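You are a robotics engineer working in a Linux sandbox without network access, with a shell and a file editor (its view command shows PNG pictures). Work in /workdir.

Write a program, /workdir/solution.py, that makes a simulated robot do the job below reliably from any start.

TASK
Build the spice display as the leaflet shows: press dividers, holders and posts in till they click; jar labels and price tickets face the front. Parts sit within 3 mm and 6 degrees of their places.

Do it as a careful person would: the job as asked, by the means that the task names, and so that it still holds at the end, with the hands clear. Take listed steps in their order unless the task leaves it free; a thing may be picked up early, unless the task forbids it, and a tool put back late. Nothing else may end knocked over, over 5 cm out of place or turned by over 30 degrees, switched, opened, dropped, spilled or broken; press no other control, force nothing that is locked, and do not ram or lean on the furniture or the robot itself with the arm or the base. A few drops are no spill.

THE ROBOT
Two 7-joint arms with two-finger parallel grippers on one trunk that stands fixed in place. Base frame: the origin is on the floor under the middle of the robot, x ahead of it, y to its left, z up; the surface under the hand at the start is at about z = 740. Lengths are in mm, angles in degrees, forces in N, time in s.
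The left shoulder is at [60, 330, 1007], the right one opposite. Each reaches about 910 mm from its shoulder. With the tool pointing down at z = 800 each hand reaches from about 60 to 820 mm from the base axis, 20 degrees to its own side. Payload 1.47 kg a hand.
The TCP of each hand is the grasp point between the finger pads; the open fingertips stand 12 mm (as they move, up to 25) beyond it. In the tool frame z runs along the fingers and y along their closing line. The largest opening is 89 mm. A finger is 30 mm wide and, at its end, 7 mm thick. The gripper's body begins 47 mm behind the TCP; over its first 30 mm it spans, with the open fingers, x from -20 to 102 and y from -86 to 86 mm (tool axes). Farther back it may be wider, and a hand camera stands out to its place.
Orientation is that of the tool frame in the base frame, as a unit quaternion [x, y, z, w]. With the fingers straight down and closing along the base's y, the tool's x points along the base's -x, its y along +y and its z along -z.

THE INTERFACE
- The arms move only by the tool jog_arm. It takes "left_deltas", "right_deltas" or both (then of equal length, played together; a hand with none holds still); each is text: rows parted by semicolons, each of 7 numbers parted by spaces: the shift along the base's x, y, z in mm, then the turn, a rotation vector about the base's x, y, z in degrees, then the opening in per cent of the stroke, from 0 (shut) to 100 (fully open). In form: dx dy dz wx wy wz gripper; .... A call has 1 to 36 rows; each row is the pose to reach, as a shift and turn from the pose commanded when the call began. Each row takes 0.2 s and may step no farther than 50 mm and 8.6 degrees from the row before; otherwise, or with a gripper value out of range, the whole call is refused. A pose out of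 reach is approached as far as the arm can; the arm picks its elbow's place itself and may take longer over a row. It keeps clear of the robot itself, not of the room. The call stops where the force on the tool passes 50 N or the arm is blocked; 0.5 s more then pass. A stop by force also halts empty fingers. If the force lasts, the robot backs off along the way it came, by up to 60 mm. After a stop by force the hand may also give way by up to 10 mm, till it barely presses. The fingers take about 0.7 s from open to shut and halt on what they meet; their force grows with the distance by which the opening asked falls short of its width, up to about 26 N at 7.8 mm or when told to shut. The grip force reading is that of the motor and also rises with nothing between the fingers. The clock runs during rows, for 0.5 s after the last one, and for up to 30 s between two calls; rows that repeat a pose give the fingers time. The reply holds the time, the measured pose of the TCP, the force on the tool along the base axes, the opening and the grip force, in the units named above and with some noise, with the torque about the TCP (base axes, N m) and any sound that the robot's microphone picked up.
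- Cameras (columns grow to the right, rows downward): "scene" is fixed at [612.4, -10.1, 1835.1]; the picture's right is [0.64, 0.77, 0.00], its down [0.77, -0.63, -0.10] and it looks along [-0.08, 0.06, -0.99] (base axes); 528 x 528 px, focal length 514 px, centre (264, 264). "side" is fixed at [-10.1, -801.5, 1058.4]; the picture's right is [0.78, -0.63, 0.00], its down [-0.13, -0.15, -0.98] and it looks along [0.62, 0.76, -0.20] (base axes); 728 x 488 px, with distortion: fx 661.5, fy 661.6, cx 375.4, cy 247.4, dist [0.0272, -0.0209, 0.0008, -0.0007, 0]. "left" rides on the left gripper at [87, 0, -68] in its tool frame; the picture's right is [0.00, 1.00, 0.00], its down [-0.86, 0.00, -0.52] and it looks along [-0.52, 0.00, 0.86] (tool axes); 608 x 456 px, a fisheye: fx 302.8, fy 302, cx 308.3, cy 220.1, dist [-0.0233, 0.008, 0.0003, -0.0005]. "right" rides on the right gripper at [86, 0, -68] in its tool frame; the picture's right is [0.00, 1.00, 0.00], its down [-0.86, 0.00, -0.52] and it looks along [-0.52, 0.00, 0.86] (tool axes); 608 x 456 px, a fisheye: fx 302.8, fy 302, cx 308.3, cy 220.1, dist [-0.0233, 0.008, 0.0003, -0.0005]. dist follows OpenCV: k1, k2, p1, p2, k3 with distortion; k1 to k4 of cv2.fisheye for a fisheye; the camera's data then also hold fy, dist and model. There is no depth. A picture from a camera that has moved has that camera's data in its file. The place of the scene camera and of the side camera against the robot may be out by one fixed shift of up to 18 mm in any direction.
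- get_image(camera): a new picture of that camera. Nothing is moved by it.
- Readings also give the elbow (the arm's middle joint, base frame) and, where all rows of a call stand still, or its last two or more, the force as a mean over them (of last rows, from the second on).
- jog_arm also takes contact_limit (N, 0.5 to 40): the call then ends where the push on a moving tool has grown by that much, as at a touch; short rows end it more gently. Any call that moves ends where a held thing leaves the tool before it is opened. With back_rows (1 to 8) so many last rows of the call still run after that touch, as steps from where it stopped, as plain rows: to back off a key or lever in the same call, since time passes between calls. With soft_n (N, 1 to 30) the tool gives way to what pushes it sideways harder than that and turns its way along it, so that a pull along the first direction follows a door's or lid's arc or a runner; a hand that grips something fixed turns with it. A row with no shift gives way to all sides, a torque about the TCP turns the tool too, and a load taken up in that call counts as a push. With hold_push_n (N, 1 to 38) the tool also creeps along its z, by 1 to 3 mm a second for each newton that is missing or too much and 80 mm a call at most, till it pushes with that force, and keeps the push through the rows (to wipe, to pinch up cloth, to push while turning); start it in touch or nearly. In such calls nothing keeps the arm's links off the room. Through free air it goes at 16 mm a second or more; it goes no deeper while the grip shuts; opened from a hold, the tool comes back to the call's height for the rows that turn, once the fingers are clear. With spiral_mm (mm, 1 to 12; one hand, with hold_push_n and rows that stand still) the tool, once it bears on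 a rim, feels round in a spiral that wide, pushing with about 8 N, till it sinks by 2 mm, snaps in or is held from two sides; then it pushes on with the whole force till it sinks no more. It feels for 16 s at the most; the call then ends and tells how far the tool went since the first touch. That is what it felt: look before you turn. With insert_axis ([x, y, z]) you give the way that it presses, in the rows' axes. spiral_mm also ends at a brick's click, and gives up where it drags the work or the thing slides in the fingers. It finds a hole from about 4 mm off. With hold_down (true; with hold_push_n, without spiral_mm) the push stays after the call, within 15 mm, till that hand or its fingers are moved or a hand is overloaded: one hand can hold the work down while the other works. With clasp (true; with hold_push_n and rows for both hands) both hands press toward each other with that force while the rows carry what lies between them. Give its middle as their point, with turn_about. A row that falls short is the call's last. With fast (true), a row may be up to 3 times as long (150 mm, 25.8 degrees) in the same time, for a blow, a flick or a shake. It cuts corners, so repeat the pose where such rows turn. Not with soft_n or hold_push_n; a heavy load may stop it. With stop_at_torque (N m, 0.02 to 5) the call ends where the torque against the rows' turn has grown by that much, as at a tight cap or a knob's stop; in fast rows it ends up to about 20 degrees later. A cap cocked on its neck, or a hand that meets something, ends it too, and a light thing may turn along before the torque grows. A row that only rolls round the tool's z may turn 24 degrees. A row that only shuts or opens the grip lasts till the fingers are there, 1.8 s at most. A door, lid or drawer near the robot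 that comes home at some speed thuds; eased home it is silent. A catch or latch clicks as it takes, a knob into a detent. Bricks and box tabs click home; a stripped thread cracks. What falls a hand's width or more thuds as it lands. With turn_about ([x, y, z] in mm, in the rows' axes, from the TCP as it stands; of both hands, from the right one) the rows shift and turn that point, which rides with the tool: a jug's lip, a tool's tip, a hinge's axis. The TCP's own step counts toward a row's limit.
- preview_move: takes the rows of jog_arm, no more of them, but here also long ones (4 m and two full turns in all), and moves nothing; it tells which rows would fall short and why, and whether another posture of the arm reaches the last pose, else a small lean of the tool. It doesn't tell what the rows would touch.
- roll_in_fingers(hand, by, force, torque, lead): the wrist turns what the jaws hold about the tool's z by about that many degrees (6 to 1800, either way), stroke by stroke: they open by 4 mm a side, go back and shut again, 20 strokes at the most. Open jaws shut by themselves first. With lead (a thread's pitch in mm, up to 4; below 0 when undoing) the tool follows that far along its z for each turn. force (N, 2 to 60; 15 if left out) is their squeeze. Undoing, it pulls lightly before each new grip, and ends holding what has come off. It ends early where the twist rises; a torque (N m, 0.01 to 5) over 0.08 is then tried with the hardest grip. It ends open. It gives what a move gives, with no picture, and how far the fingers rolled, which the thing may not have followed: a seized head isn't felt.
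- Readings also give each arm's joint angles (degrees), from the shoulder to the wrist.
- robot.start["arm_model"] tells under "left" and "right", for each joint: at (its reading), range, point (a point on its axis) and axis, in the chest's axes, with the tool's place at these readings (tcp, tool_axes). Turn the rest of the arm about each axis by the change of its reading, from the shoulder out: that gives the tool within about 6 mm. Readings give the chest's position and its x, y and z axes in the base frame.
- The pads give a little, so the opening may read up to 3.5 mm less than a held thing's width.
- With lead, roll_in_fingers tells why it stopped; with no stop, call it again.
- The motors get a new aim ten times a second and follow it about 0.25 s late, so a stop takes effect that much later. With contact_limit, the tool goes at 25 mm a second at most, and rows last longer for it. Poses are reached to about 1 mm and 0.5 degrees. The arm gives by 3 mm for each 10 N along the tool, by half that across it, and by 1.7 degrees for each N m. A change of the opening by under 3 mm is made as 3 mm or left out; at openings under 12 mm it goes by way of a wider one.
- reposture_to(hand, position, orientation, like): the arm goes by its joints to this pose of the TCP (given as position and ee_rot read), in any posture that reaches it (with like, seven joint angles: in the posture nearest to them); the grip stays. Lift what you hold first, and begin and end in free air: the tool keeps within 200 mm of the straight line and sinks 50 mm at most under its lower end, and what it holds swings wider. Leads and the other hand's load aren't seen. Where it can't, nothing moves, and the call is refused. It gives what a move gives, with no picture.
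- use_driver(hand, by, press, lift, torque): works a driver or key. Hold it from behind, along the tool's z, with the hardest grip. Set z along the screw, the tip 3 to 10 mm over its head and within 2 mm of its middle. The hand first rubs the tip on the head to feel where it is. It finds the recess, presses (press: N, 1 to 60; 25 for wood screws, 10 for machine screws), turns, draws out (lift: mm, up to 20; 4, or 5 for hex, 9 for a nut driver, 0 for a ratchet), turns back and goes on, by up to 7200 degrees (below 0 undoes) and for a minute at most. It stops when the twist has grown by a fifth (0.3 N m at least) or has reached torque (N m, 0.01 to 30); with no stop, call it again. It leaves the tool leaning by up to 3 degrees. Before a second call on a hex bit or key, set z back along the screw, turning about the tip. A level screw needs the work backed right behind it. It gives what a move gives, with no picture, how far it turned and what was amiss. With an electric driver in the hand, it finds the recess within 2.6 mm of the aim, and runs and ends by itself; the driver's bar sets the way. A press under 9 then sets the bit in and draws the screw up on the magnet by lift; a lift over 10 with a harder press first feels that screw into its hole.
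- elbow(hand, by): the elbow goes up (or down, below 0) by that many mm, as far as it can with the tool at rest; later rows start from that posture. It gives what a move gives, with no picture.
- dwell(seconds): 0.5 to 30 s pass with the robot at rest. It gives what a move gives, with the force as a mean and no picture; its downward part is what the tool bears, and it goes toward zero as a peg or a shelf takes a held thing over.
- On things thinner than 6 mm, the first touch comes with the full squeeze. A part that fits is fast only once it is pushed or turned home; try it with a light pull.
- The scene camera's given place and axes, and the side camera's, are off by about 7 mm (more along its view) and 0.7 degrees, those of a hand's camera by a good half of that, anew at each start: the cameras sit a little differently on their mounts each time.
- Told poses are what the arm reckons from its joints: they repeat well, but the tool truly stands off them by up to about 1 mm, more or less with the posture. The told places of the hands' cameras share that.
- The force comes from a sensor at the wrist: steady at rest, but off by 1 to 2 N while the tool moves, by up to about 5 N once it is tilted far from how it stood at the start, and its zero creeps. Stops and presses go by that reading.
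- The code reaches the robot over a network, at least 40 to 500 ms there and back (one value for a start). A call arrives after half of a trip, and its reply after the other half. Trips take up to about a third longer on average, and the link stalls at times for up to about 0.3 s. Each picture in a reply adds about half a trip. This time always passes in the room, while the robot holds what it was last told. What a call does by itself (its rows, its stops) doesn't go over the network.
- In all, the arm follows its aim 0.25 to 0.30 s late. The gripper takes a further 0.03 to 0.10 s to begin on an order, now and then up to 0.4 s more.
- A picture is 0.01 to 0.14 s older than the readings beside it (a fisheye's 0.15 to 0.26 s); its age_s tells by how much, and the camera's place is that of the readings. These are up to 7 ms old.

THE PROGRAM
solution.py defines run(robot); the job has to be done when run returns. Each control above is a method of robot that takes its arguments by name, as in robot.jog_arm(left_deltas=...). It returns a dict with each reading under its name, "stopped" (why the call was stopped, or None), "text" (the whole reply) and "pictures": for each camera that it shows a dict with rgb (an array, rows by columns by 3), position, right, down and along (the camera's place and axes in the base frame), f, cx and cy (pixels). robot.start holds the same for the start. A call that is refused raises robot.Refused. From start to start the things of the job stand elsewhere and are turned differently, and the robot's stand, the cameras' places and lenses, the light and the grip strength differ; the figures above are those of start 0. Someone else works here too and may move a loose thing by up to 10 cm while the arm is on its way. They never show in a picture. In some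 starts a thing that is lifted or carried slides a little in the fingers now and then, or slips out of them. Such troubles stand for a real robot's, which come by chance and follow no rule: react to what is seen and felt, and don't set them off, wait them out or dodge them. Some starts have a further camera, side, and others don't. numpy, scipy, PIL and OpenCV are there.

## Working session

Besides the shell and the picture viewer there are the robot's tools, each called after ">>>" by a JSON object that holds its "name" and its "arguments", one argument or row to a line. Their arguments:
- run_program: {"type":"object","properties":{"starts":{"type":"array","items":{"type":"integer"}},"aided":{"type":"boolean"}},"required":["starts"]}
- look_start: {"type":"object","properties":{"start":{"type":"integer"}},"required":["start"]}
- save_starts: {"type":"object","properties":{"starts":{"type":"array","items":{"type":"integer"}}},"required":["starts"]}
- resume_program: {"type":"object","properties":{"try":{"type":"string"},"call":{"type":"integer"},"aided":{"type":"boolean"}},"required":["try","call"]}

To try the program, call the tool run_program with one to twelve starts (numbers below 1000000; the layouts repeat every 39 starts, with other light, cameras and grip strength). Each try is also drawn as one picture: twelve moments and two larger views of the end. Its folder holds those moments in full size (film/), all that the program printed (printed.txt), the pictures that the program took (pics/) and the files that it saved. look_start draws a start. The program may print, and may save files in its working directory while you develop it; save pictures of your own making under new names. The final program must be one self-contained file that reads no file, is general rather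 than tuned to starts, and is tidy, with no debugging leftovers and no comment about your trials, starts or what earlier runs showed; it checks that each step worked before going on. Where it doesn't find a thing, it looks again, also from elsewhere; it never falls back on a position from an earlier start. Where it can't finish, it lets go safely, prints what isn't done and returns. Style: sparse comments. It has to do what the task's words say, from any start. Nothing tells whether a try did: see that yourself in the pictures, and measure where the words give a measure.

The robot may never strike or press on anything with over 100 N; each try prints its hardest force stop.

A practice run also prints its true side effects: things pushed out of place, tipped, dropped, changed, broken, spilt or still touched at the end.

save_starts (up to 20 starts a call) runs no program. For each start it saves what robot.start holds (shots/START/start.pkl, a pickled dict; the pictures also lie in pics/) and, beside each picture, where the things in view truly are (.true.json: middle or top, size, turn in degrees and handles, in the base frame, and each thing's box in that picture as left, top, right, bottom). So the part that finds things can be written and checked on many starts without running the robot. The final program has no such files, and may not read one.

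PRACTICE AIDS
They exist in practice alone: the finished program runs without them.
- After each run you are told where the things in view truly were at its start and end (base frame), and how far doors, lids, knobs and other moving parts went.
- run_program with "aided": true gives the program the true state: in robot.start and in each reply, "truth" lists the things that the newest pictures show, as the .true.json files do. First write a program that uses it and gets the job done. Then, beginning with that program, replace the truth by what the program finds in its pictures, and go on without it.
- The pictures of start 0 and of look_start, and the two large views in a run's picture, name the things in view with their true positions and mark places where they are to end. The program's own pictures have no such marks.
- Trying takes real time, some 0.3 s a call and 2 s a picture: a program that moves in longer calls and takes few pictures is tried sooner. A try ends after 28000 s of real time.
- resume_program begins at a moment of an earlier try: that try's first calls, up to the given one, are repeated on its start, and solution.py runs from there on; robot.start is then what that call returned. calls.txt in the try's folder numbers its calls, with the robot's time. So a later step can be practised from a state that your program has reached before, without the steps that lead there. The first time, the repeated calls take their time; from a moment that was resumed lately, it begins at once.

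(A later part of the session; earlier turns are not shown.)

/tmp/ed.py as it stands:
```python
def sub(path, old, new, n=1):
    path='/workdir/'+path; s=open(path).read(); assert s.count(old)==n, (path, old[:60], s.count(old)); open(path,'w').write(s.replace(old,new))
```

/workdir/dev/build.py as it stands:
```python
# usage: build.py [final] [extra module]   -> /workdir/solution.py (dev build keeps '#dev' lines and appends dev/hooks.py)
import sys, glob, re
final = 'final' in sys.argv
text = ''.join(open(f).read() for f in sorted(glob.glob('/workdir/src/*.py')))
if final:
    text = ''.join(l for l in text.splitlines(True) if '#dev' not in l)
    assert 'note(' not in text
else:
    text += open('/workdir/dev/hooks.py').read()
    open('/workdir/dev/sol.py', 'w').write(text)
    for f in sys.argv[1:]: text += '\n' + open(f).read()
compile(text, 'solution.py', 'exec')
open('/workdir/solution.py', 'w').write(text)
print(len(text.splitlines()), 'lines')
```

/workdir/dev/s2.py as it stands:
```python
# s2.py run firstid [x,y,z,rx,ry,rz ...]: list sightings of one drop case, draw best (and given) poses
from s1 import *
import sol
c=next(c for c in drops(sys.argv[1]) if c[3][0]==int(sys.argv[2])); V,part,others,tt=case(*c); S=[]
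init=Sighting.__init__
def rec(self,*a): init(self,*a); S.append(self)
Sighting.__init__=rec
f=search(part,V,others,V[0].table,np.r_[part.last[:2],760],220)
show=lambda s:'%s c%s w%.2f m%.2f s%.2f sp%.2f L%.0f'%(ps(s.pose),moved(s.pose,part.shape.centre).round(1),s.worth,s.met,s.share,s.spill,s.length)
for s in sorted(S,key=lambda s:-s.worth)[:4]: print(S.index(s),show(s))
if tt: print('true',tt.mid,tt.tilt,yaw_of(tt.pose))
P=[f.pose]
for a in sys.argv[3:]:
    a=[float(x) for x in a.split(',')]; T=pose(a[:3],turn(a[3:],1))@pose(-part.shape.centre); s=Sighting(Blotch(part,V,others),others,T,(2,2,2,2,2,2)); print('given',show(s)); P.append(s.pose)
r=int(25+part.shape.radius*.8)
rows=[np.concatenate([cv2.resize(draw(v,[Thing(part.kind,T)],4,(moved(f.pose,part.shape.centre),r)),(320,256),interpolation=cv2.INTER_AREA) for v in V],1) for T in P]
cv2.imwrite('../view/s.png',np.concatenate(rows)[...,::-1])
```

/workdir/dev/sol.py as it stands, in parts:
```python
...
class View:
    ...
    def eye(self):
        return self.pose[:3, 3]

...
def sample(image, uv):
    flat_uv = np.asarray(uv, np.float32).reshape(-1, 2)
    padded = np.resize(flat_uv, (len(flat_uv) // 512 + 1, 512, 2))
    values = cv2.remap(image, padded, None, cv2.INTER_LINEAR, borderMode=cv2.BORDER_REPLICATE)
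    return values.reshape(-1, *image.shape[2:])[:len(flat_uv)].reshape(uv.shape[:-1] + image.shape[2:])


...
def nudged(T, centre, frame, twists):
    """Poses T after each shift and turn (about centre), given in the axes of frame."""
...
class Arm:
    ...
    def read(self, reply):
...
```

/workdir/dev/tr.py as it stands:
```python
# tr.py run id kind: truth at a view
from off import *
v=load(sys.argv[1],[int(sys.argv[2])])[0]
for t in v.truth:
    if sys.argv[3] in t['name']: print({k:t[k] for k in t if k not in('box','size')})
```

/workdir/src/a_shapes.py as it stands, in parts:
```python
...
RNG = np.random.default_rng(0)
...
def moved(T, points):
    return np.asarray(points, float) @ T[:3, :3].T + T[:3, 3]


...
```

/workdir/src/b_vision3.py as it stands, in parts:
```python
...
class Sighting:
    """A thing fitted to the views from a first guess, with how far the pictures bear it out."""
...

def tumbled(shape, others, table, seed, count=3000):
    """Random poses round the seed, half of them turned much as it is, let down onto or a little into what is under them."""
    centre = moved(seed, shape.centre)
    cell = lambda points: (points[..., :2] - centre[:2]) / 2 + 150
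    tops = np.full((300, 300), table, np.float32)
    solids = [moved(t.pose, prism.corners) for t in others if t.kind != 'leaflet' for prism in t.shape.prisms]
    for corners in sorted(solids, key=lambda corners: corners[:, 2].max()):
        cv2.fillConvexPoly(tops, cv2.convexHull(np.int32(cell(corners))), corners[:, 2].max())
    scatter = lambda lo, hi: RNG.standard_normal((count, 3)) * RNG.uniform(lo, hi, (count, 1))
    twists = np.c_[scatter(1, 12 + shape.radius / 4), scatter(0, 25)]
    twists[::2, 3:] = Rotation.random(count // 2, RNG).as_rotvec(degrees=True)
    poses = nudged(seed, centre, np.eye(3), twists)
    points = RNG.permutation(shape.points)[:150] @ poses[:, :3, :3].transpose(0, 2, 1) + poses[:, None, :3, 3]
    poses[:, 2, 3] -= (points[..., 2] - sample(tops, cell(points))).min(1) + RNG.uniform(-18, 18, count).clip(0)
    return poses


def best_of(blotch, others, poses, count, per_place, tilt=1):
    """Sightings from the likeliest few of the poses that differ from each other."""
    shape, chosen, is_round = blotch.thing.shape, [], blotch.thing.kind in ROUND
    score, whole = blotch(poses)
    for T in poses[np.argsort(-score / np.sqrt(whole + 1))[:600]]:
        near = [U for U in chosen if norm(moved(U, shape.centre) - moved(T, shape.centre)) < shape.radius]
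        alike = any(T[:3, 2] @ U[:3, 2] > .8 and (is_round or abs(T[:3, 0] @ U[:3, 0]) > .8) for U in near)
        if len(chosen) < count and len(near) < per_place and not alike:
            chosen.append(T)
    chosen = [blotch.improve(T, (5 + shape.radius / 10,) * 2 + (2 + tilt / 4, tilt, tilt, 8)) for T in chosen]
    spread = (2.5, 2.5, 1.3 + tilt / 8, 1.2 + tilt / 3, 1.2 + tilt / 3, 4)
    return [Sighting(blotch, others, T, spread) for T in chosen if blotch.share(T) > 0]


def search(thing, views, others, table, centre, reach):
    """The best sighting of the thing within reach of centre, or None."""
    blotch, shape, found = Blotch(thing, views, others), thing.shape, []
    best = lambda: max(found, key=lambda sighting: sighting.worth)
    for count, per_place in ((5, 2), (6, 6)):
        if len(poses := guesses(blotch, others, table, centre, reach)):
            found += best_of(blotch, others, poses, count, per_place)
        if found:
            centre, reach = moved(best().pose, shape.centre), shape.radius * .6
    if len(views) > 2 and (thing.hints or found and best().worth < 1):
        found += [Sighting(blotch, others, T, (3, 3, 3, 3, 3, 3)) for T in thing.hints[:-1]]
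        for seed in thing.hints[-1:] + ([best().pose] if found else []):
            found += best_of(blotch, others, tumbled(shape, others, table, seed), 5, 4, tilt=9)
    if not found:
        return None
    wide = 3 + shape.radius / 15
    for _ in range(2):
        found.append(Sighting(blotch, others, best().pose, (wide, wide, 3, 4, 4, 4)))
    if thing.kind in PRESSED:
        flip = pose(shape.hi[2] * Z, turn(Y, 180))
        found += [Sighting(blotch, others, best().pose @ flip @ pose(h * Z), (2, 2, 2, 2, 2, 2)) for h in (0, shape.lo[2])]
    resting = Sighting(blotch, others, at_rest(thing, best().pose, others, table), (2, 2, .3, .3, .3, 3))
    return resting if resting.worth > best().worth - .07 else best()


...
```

View /workdir/view/s.png

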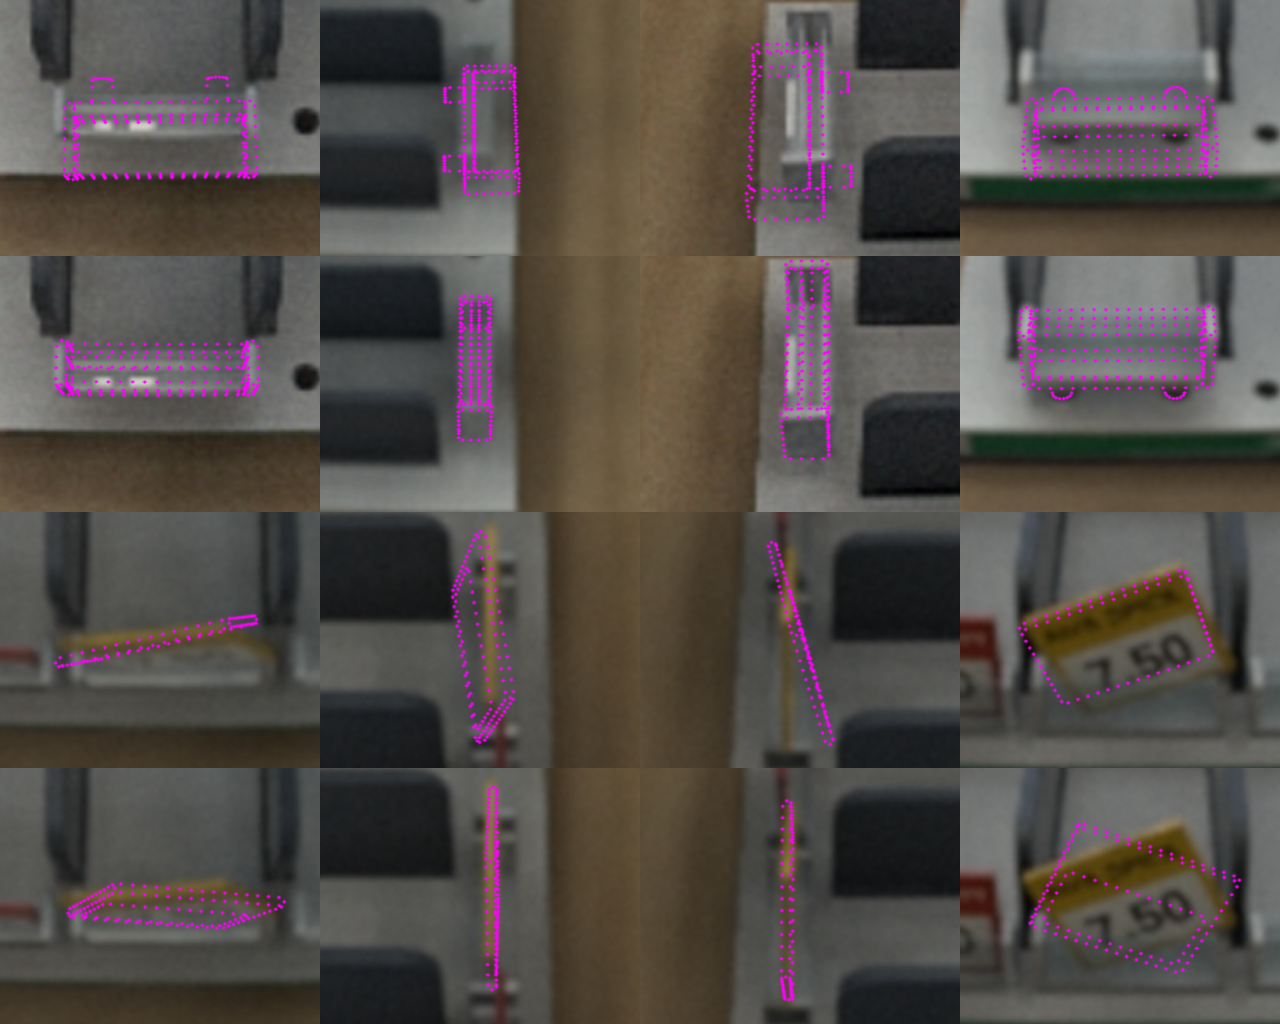

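```bash
cd /workdir; python3 - <<'EOF'
import sys; sys.path.insert(0,'/tmp')
from ed import sub
s=open('/workdir/src/b_vision3.py').read()
a=s.index('def tumbled('); b=s.index('def best_of(')
s=s[:a]+'''def let_down(shape, poses, others, table):
    """The poses lowered or raised till they touch what is under them."""
    cell = lambda points: (points[..., :2] - poses[0, :2, 3]) / 2 + 150
    tops = np.full((300, 300), table, np.float32)
    solids = [moved(t.pose, prism.corners) for t in others if t.kind != 'leaflet' for prism in t.shape.prisms]
    for corners in sorted(solids, key=lambda corners: corners[:, 2].max()):
        cv2.fillConvexPoly(tops, cv2.convexHull(np.int32(cell(corners))), corners[:, 2].max())
    points = RNG.permutation(shape.points)[:200] @ poses[:, :3, :3].transpose(0, 2, 1) + poses[:, None, :3, 3]
    poses[:, 2, 3] -= (points[..., 2] - sample(tops, cell(points))).min(1)
    return poses


def tumbled(shape, seed, others, table, count=3000):
    """Random poses round the seed, half of them turned much as it is, on or a little sunk into what is under them."""
    scatter = lambda lo, hi: RNG.standard_normal((count, 3)) * RNG.uniform(lo, hi, (count, 1))
    twists = np.c_[scatter(1, 12 + shape.radius / 4), scatter(0, 25)]
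    twists[::2, 3:] = Rotation.random(count // 2, RNG).as_rotvec(degrees=True)
    poses = let_down(shape, nudged(seed, moved(seed, shape.centre), np.eye(3), twists), others, table)
    poses[:, 2, 3] -= RNG.uniform(-18, 18, count).clip(0)
    return poses


'''+s[b:]
a=s.index('    if len(views) > 2 and (thing.hints'); b=s.index('    wide = 3 + shape')
s=s[:a]+'''    if len(views) > 2 and (thing.hints or found and best().worth < 1):
        fallen = [let_down(shape, np.array([T]), others, table)[0] for T in thing.hints[-1:]]
        found += [Sighting(blotch, others, T, (3,) * 6) for T in thing.hints + fallen]
        for seed in fallen + [best().pose]:
            found += best_of(blotch, others, tumbled(shape, seed, others, table), 5, 4, tilt=9)
        for i in range(16):
            T = sorted(found, key=lambda sighting: -sighting.worth)[i % 2].pose
            T = nudged(T, moved(T, shape.centre), np.eye(3), RNG.standard_normal((1, 6)) * (2, 2, 2, 6, 6, 6))[0]
            found.append(Sighting(blotch, others, T, (3, 3, 3, 7, 7, 7)))
    if not found:
        return None
'''+s[b:]
open('/workdir/src/b_vision3.py','w').write(s)
EOF
python3 dev/build.py; cd dev; python3 s2.py 015_start16 32; python3 s2.py 015_start16 80 498,11,787,-24,0,0; python3 s2.py 015_start8 45 449,159,790,-42,0,0;  python3 s2.py 015_start23 58; python3 tr.py 015_start8 48 "red pr"
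```

```text
2199 lines
39 (498.1 68.1 764.2 y0.4 t7.0) c[497.4  68.5 770.3] w1.01 m0.64 s0.76 sp0.00 L1989
38 (498.1 68.1 764.2 y0.6 t6.9) c[497.4  68.4 770.4] w1.01 m0.64 s0.76 sp0.00 L1990
24 (498.0 68.1 764.3 y0.9 t6.9) c[497.4  68.4 770.5] w1.01 m0.64 s0.75 sp0.00 L1988
37 (498.2 68.1 764.1 y-0.1 t7.9) c[497.5  68.5 770.2] w1.01 m0.63 s0.76 sp0.00 L1987
true [497.  69. 772.] 4 0.0
11 (497.9 3.7 770.5 y-0.3 t24.1) c[498.2  10.9 786.7] w0.92 m0.73 s0.41 sp0.00 L894
23 (497.9 2.8 770.6 y-0.6 t26.2) c[498.3  10.7 786.5] w0.91 m0.73 s0.41 sp0.00 L890
38 (498.0 3.2 770.3 y-0.5 t25.0) c[498.3  10.7 786.5] w0.91 m0.73 s0.39 sp0.00 L892
37 (498.0 3.2 770.3 y-0.5 t25.0) c[498.3  10.7 786.5] w0.91 m0.73 s0.39 sp0.00 L891
true [498.  11. 787.] 24 0.0
given (498.0 3.4 770.4 y-0.3 t24.4) c[498.2  10.8 786.6] w0.90 m0.72 s0.39 sp0.00 L892
26 (448.0 147.3 776.5 y-0.2 t42.1) c[448.3 159.3 789.8] w1.15 m0.88 s0.57 sp0.00 L927
39 (448.1 147.4 776.5 y-0.2 t41.9) c[448.3 159.3 789.7] w1.14 m0.87 s0.57 sp0.00 L928
40 (448.1 147.4 776.5 y-0.2 t41.9) c[448.3 159.3 789.7] w1.14 m0.87 s0.57 sp0.00 L928
36 (448.1 147.4 776.5 y-0.2 t41.9) c[448.3 159.3 789.7] w1.14 m0.87 s0.57 sp0.00 L928
true [449. 159. 790.] 42 0.0
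given (448.4 147.4 776.4 y-0.2 t41.9) c[448.4 159.3 789.6] w1.14 m0.87 s0.57 sp0.00 L872
34 (500.1 10.6 759.9 y-0.8 t2.0) c[499.6  10.9 777.7] w0.94 m0.73 s0.45 sp0.00 L806
35 (498.7 10.8 760.4 y0.1 t0.7) c[498.8  10.9 778.2] w0.92 m0.71 s0.45 sp0.00 L811
26 (498.7 13.9 760.8 y0.4 t2.1) c[498.7  13.2 778.6] w0.92 m0.71 s0.45 sp0.00 L786
37 (499.6 7.9 760.1 y-1.0 t1.2) c[499.4   8.1 777.9] w0.91 m0.72 s0.43 sp0.00 L749
true [498.   9. 780.] 0 0.0
{'name': 'red price ticket', 'centre': [449.0, 159.0, 790.0], 'yaw': -90.0, 'tilt': 42, 'foot_top_z': [762.0, 818.0]}
```

```bash
cd /workdir; wc -l src/*.py; ls dev; ls
```

```text
   273 src/a_shapes.py
   154 src/b_vision.py
   244 src/b_vision2.py
   262 src/b_vision3.py
   392 src/c_arms.py
   182 src/d_plan.py
   207 src/e_look.py
   396 src/f_job.py
  2110 total
__pycache__
ba1.py
ba2.py
build.py
cam.py
corr0.npy
corr0L.npy
d1.py
e1.py
e2.py
e3.py
e4.py
e5.py
e6.py
ev.sh
fake.py
fix9.pkl
g1.py
h1.py
h2.py
h3.py
h4.py
h5.py
h6.py
h7.py
h8.py
h9.py
hooks.py
j1.pkl
j1.py
j2.py
j3.py
j4.py
j5.py
k1.py
k2.py
k3.py
kin.py
layouts.py
leaf.py
log.txt
lst.py
m1.py
m2.py
m3.py
mk9.py
mk9b.py
mont.py
mz.py
off.py
rb.py
rec.py
rec_013.pkl
res.py
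s1.py
s2.py
set9.pkl
show.py
sol.py
st.sh
state.py
t_job.py
t_kin.py
t_plan.py
top.py
tr.py
v.py
v000.pkl
x_cfg.py
x_drop.py
x_survey.py
dev
pics
runs
shots
solution.py
src
start0
view
```

```bash
cd /workdir; cat src/f_job.py
```

```text
# ---------------------------------------------------------------- handling

def offset(part, goal):
    """How far the part's lower end is from where the goal has it, and by how many degrees it is turned."""
    foot = [(0, 0, part.shape.lo[2])] if part.kind in ROUND else part.shape.corners[part.shape.corners[:, 2] <= 0]
    degrees = angle(part.pose[:3, 2], goal[:3, 2]) if part.kind == 'post' else norm(rotvec(part.pose @ inv(goal)))
    return norm(moved(part.pose, foot) - moved(goal, foot)).max(), degrees


def upright(part):
    return part.pose[2, 2] > .9


class Hands(Scene):
    """Takes parts up, passes them from hand to hand and puts them aside."""

    def holder_of(self, part):
        return next((arm for arm in self.arms if arm.held is part), None)

    def plan_for(self, part, goals, without=()):
        holding = None
        if arm := self.holder_of(part):
            holding = Stance(arm, Grasp(part.kind, inv(arm.grip), arm.width), part.pose, False)
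            holding.cost = holding.extra = 0.0
            holding.grasp.possible = True
        return plan(self.arms, part, goals, [t for t in self.known(part) if t not in without], holding)

    def fetch(self, part, goals, make_way=True):
        """Brings the part into a hand that can set it down at one of the goals; returns that hand's stance there."""
        for _ in range(8):
            if part.pose is None:
                self.hunt(part)
            if not self.holder_of(part):
                self.study(part)
            way = self.plan_for(part, goals)
            if way is None and not make_way:
                break
            if way is None:
                self.make_way(part, goals)
                continue
            note('plan', part, part.pose, way.cost, way.pick.arm.side, pt(way.pick.tcp), way.pick.gap, way.place.arm.side, pt(way.place.tcp), way.place.gap)  #dev
            if self.holder_of(part) or self.pick(part, way.pick):
                if way.meet is not None:
                    self.hand_over(part, way)
                return way.place
        raise Trouble(f'the {part} could not be taken up')

    def pick(self, part, stance):
        """Takes the part up, unless a last look shows that it has moved."""
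        arm, grasp = stance.arm, stance.grasp
        arm.set_gap(stance.gap)
        arm.travel(stance.hover())
        view = arm.look()
        if not self.confirm(part, view):
            part.pose = None
            return False
        self.review([view], part)
        options = [Stance(arm, grasp, part.pose @ flat(0, 0, 0, yaw), False) for yaw in TURNS.get(part.kind, (0,))]
        now = min(options, key=lambda s: norm(rotvec(s.tcp @ inv(stance.tcp))))
        if (norm((now.tcp - stance.tcp)[:3, 3]) > 6 or norm(rotvec(now.tcp @ inv(stance.tcp))) > 16
                or now.judge(self.known(part)) == np.inf):
            return False
        if now.gap != stance.gap:
            arm.set_gap(now.gap)
        arm.line(now.hover())
        self.grasp(arm, part, now.tcp, grasp)
        if arm.feel(now.way * (36 if part.kind == 'post' else 14), 25, 5):
            self.let_go(arm, now.gap, now.way)
            raise Trouble(f'the {part} would not come up')
        return True

    def grasp(self, arm, part, tcp, grasp):
        start, gap = arm.aim, arm.opening * STROKE / 100
        touched = arm.feel((tcp - start)[:3, 3], 7, 5) and norm((tcp - arm.pose)[:3, 3]) > 3
        if not touched:
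            if part.kind == 'ticket' and grasp.width > 30:
                arm.feel(-7 * Z, 2.5, 1)
            arm.set_gap(0, 3)
        if touched or not max(grasp.width - 4.5, .6) < arm.gap < grasp.width + 2.5:
            missed = f'the fingers did not close on the {part} ({arm.gap:.1f} mm)'
            arm.set_gap(gap, 2)
            arm.line(start)
            if not self.holder_of(part):
                part.last, part.pose = part.centre, None
            raise Trouble(missed)
        off = inv(arm.pose) @ tcp
        arm.held, arm.width, arm.sag = part, grasp.width, np.zeros(3)
        arm.grip = pose(off[:3, 3] * (1, 0, 1), turn(Y, rotvec(off)[1])) @ inv(grasp.tcp)
        part.placed, part.views = False, []

    def let_go(self, arm, gap, way):
        """Opens and draws back till the fingertips are clear of the part."""
        part, arm.held = arm.held, None
        arm.set_gap(gap, 3)
        reach = (moved(part.pose, part.shape.corners) @ way).max() - (moved(arm.pose, gripper(round(gap)).corners) @ way).min()
        arm.line(shifted(arm.aim, way * min(reach + 25, 75)), 12)

    def hand_over(self, part, way):
        giver, taker, grasp = way.pick.arm, way.place.arm, way.place.grasp
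        if not taker.parked():
            taker.park()
        giver.travel(way.meet @ inv(giver.grip))
        taker.set_gap(grasp.width + 16)
        taker.travel(backed(part.pose @ grasp.tcp, 55))
        self.measure(giver, [taker.look(), giver.look()])
        taker.line(backed(part.pose @ grasp.tcp, 45))
        self.grasp(taker, part, part.pose @ grasp.tcp, grasp)
        self.let_go(giver, giver.width + 16, -giver.pose[:3, 2])
        giver.park()

    def measure(self, arm, views):
        """Finds how the part sits in the fingers, whose own view comes last; tells whether all of that was seen."""
        part, others, own = arm.held, self.known(arm.held), views[-1]
        start, sight = shifted(part.pose, own.sag - arm.sag), unit(part.centre - own.eye)
        lay = lambda spread, shift: fit(part, views, others, spread, arm.pose[:3, :3], shifted(start, shift))
        best = lay((1, .4, 1, .2, .6, .2), 0)
        for doubt in (1, 3):
            slid = max((lay(doubt * np.array([2, .4, 2.5, .3, 3, .3]), shift) for shift in (0, 3 * sight, -3 * sight, -5 * Z, -10 * Z)),
                       key=lambda result: result[1])
            T, met, length = best = slid if slid[1] > best[1] + .04 else best
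            if met > .6 and length > 40:
                break
        if met < .5 or length < 40:
            return False
        margin = np.inf
        if part.kind == 'jar':
            U, margin = facing_label(part, T, views, others)
            note('label', yaw_of(inv(T) @ U), margin)  #dev
            T = U if margin > CLEAR else T
        part.pose, arm.grip, arm.sag = T, inv(arm.pose) @ T, own.sag
        return margin > CLEAR

    def spots(self, part):
        """Poses at rest on the mats that are clear of all else, the handiest first."""
        others = [t for t in self.known(part) if t.kind not in FLOORS]
        stands = part.kind in ('jar', 'sign')
        R = self.base.pose[:3, :3] if stands else part.pose[:3, :3]
        options = []
        for mat, x, y, yaw in itertools.product(self.mats.values(), range(-110, 111, 22), range(-88, 89, 22), (0, 90)):
            T = pose(moved(mat.pose, (x, y, 0)), turn(Z, yaw) @ R)
            T[:3, 3] -= np.r_[(T[:3, :3] @ part.shape.centre)[:2], (part.shape.corners @ R[2]).min()]
            points = moved(T, part.shape.corners)
            if (abs(moved(inv(mat.pose), points)[:, :2]) > mat.shape.hi[:2] - 5).any():
                continue
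            points = moved(T, part.shape.points[::4])
            room = min(t.distance(points, 70) for t in others)
            if room > 12 and mat.distance(points + 8 * Z, 8) > 7.5:
                arm = min(self.arms, key=lambda arm: norm(arm.shoulder - part.centre))
                options.append((norm((T[:3, 3] - arm.shoulder)[:2]) / 100 - room / 15 + yaw / 200, T))
        chosen = []
        for _, T in sorted(options, key=lambda option: option[0]):
            if all(norm((T - U)[:3, 3]) > 60 or norm(rotvec(T @ inv(U))) > 45 for U in chosen):
                chosen.append(T)
        return chosen[:8]

    def put_aside(self, part, spot):
        stance = self.fetch(part, [spot], make_way=False)
        arm = stance.arm
        arm.travel(shifted(stance.where, 20 * Z) @ inv(arm.grip))
        if not arm.feel(-26 * Z, 3, 1.5):
            arm.feel(-6 * Z, 3, 1)
        self.let_go(arm, stance.gap, Z)
        part.pose = at_rest(part, part.pose, self.known(part), self.table)
        if not self.confirm(part, arm.look()):
            part.pose = None

    def make_way(self, part, goals):
        """Moves what is in the way, or the part itself, so that the part can then be brought to a goal."""
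        nearness = lambda t: min(apart(t, Thing(part.kind, T), 140) for T in (part.pose, *goals))
        loose = sorted((t for t in self.known(part) if t in self.parts and not t.placed
                        and (t.kind in ('jar', 'sign') or not upright(t)) and nearness(t) < 140), key=nearness)
        if loose and not self.holder_of(part) and self.plan_for(part, goals, loose):
            blocker = next((t for t in loose if self.plan_for(part, goals, [t])), loose[0])
            for spot in self.spots(blocker):
                if apart(Thing(blocker.kind, spot), part, 60) > nearness(blocker) + 15 and self.plan_for(blocker, [spot]):
                    note('aside', blocker, spot)  #dev
                    return self.put_aside(blocker, spot)
        if part.kind in ('jar', 'sign') or not upright(part):
            for spot in self.spots(part):
                if self.plan_for(part, [spot]) and plan(self.arms, Thing(part.kind, spot), goals, self.known(part)):
                    note('aside', part, spot)  #dev
                    return self.put_aside(part, spot)
        if upright(part) or self.holder_of(part):
            raise Trouble(f'there is no way to bring the {part} to its place')
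        self.drag(part, goals)

    def drag(self, part, goals):
        """Slides a lying part out of a tight place, under the shut fingertips."""
        others = self.known(part)
        floor = lambda point: floor_under(point, others, self.table)
        top = np.r_[part.centre[:2], moved(part.pose, part.shape.corners)[:, 2].max() + fingertip(0)]
        for length, degrees in itertools.product((22, 45, 70), range(0, 360, 45)):
            shift = length * heading(degrees)
            path = [Thing(part.kind, shifted(part.pose, shift * t + 2 * Z)) for t in (.3, .6, 1)]
            if (floor(top + shift) != floor(top) or any(apart(there, t) < .5 for there in path for t in others)
                    or not plan(self.arms, Thing(part.kind, shifted(part.pose, shift)), goals, others)):
                continue
            for arm, yaw in itertools.product(self.nearest_arms(top), range(0, 360, 45)):
                T = pose(top, tool_axes(180 + yaw))
                hands = [moved(shifted(T, d + 3 * Z), gripper(0).points) for d in (0, shift / 2, shift)]
                if arm.posture(T) is not None and min(self.room(points, others, 3) for points in hands) > 1.5:
                    note('drag', part, shift)  #dev
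                    arm.set_gap(0)
                    arm.travel(shifted(T, 20 * Z))
                    arm.feel(-26 * Z, 2.5, 1.5)
                    arm.jog([shifted(arm.aim, shift * t) for t in np.clip(np.linspace(-.3, 1, 20), 0, 1)], hold_push_n=4)
                    arm.line(shifted(arm.aim, 45 * Z))
                    part.last, part.pose = part.centre + shift, None
                    return
        part.last, part.pose = part.centre, None
        raise Trouble(f'there is no way to grip the {part}')

    def recover(self, trouble=None, keep=None):
        """Frees the hands of all but the part to keep, and takes the free ones out of the way."""
        for arm in sorted(self.arms, key=lambda arm: not (isinstance(trouble, Slipped) and trouble.arm is arm)):
            with contextlib.suppress(Trouble):
                if isinstance(trouble, Slipped) and trouble.arm is arm and (part := arm.held):
                    part.last, part.pose, arm.held = part.centre, None, None
                    arm.set_gap(arm.width + 16)
                    arm.feel(40 * Z, 15, 5)
                elif arm.held and arm.held is not keep:
                    self.put_down(arm)
        for arm in self.arms:
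            with contextlib.suppress(Trouble):
                if not arm.held and not isinstance(trouble, Slipped):
                    arm.park()

    def put_down(self, arm):
        """Sets what the hand holds on a mat, or failing that on whatever is under it."""
        part = arm.held
        with contextlib.suppress(Trouble):
            spot = next((T for T in self.spots(part) if self.plan_for(part, [T])), None)
            if spot is not None:
                return self.put_aside(part, spot)
        if arm := self.holder_of(part):
            for _ in range(4):
                if arm.feel(-90 * Z, 4, 2.5):
                    break
            self.let_go(arm, arm.width + 12, Z)
            part.last, part.pose = part.centre, None


# ---------------------------------------------------------------- the job

# How far above its seat a part first meets what takes it.
ENTRY = {'divider': 8, 'post': 10, 'holder': 8, 'ticket': 18, 'jar': 40, 'sign': 18}
WATCH_FROM = {'divider': 230, 'post': 240, 'holder': 190, 'ticket': 190, 'jar': 230, 'sign': 290}


class Step:
    def __init__(self, name, kind, colour, place):
        self.name, self.kind, self.colour, self.place = name, kind, colour, pose(place)
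        self.part = None

    def done(self):
        return bool(self.part and self.part.placed)


class Job(Hands):
    def steps(self):
        """The leaflet's steps in their order."""
        lanes = list(zip(self.lanes, LANES))
        return ([Step(f'divider {i}', 'divider', None, p) for i, p in enumerate(DIVIDER_PLACES, 1)]
                + [Step(f'post {i}', 'post', None, p) for i, p in enumerate(POST_PLACES, 1)]
                + [Step(f'holder {i}', 'holder', None, (HOLDER_X, y, 0)) for i, y in enumerate(LANES, 1)]
                + [Step(f'{colour} ticket', 'ticket', colour, (HOLDER_X, y, TICKET_Z)) for colour, y in lanes]
                + [Step(f'{row} {colour} jar', 'jar', colour, (x, y, 0))
                   for row, x in zip(('back', 'front'), JAR_ROWS) for colour, y in (lanes[1], lanes[0], lanes[2])]
                + [Step('sign', 'sign', None, SIGN_PLACE)])

    def install(self, step):
        note('STEP', step.name, DEV['t'], DEV['calls'], time.process_time(), time.time() - DEV['wall'])  #dev
        for arm in self.arms:
            arm.barred = []
        for left in range(6)[::-1]:
            try:
                step.part = step.part or self.choose(step)
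                stance = self.fetch(step.part, [self.base.pose @ step.place])
                place = inv(self.base.pose) @ stance.where
                self.seat(stance.arm, place, stance.gap)
                if not step.done():
                    self.inspect(stance.arm, step.part, place, .7 if left > 2 else 1)
            except Trouble as trouble:
                note('TROUBLE', trouble)  #dev
                self.recover(trouble, step.part if left % 2 else None)
                if not left and not step.done():
                    raise
            if step.done():
                return

    def choose(self, step):
        """Of the parts that would do, the easiest."""
        spare = [t for t in self.parts if (t.kind, t.colour) == (step.kind, step.colour) and not t.placed]
        if len(spare) == 1:
            return spare[0]
        ways = [t.pose is not None and self.plan_for(t, [self.base.pose @ step.place]) for t in spare]
        return spare[int(np.argmin([way.cost if way else 99 for way in ways]))]

    def observe(self, arm, part, place, height, again=0):
        """Both hands' views of the part; the free hand looks along the line on which the fingers close, if it can."""
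        goal = self.base.pose @ place
        azimuths = np.degrees(np.arctan2(*arm.pose[1::-1, 1])) + np.array([0, 180])
        if part.kind == 'jar':
            azimuths = yaw_of(goal) + np.array([125, -125])
        points = np.outer((-.95, -.8, .8, .95), part.shape.hi * (1, 1, 0)) + height * Z
        view = arm.other.watch(moved(goal, (0, 0, 30)), azimuths + (0, 40, -40)[again % 3], 38, WATCH_FROM[part.kind], 75,
                               again > 0, part, points)
        return self.anchor([view for view in (view, arm.look()) if view])

    def over(self, place, height):
        return shifted(self.base.pose @ place, height * Z)

    def align(self, arm, place):
        """Brings the held part just over its place, as both hands' cameras see it."""
        part, misses = arm.held, 0
        for i in range(4):
            height = ENTRY[part.kind] + (6 if i else 11)
            far = norm((self.over(place, height) - part.pose)[:2, 3]) > 12
            (arm.travel if far else arm.line)(self.over(place, height) @ inv(arm.grip))
            views = self.observe(arm, part, place, 18 * (part.kind == 'jar'), misses)
            seen = len(views) > 1 and self.measure(arm, views)
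            distance, degrees = offset(part, self.over(place, height))
            note('align', i, part.pose, distance, degrees, seen, [view.id for view in views])  #dev
            if degrees > 10:
                raise Trouble(f'the {part} has turned in the fingers')
            if seen and distance < 2.5 and degrees < 2.5:
                break
            misses += not seen
        arm.line(self.over(place, ENTRY[part.kind] + 3) @ inv(arm.grip))

    def seat(self, arm, place, gap):
        """Lowers the held part into its place, presses it till it clicks if it is of that kind, and lets go."""
        part, pressed = arm.held, arm.held.kind in PRESSED
        height = lambda: part.pose[2, 3] - self.over(place, 0)[2, 3]
        for attempt in range(4):
            self.align(arm, place)
            clicks = self.clicks
            if attempt and part.kind != 'jar':
                arm.jog([arm.aim] * 3, hold_push_n=30 if pressed else 8, spiral_mm=2 + attempt, insert_axis=[0, 0, -1])
            elif pressed:
                arm.feel(-(height() + 30) * Z, 30, 1.5)
            else:
                arm.feel(-(height() + .8) * Z, 4, 1.5)
            home = self.clicks > clicks if pressed else height() < 7
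            note('seat', part, home, part.pose, self.over(place, 0))  #dev
            # A pressed part that resists a light pull is fast, even if no click was heard.
            if home or arm.feel((ENTRY[part.kind] + 10 - height()) * Z, 6, 2) and pressed and height() < 3:
                # As the hand gives way after a press it can draw the part up again.
                for _ in range(3 * pressed):
                    arm.feel(-25 * Z, 24, 1.5)
                    if arm.force[2] > -2.5:
                        break
                part.pose, part.placed = self.over(place, 0), pressed
                return self.let_go(arm, gap, Z)
        raise Trouble(f'the {part} would not go in')

    def inspect(self, arm, part, place, leeway):
        """Checks by sight that a part that was set down is within that share of the allowed 3 mm and 6 degrees."""
        for again in range(3):
            views, others = self.observe(arm, part, place, .7 * part.shape.hi[2], again), self.known(part)
            seen = Sighting(Blotch(part, views, others), others, self.over(place, 0), (2, 2, .3, .4, .4, 2))
            if seen.worth > .55:
                part.pose, part.views = seen.pose, views
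                break
        else:
            part.last = part.centre
            self.hunt(part)
        if part.kind == 'jar':
            T, margin = facing_label(part, part.pose, part.views, others)
            part.pose = T if margin > CLEAR else part.pose @ flat(0, 0, 0, label_end(part.pose, part.views, others))
        else:
            leeway = 1.3
        distance, degrees = offset(part, self.over(place, 0))
        note('inspect', part, part.pose, distance, degrees, seen.worth, [view.id for view in views])  #dev
        if distance > 3 * leeway or degrees > 6 * leeway:
            raise Trouble(f'the {part} is off its place')
        part.placed = True


def run(robot):
    job, steps = Job(robot), []
    try:
        job.survey()
        steps = job.steps()
        for step in steps:
            job.install(step)
        print('The display is built.')
    except Trouble as trouble:
        print(f'Stopped: {trouble}. Not done:', ', '.join(step.name for step in steps if not step.done()) or 'all steps')
    finally:
        DEV['until'] = 1e9  #dev
        job.recover()
        note('END', DEV['t'], DEV['calls'], time.process_time(), time.time() - DEV['wall'])  #dev
        job.overview()  #dev
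```

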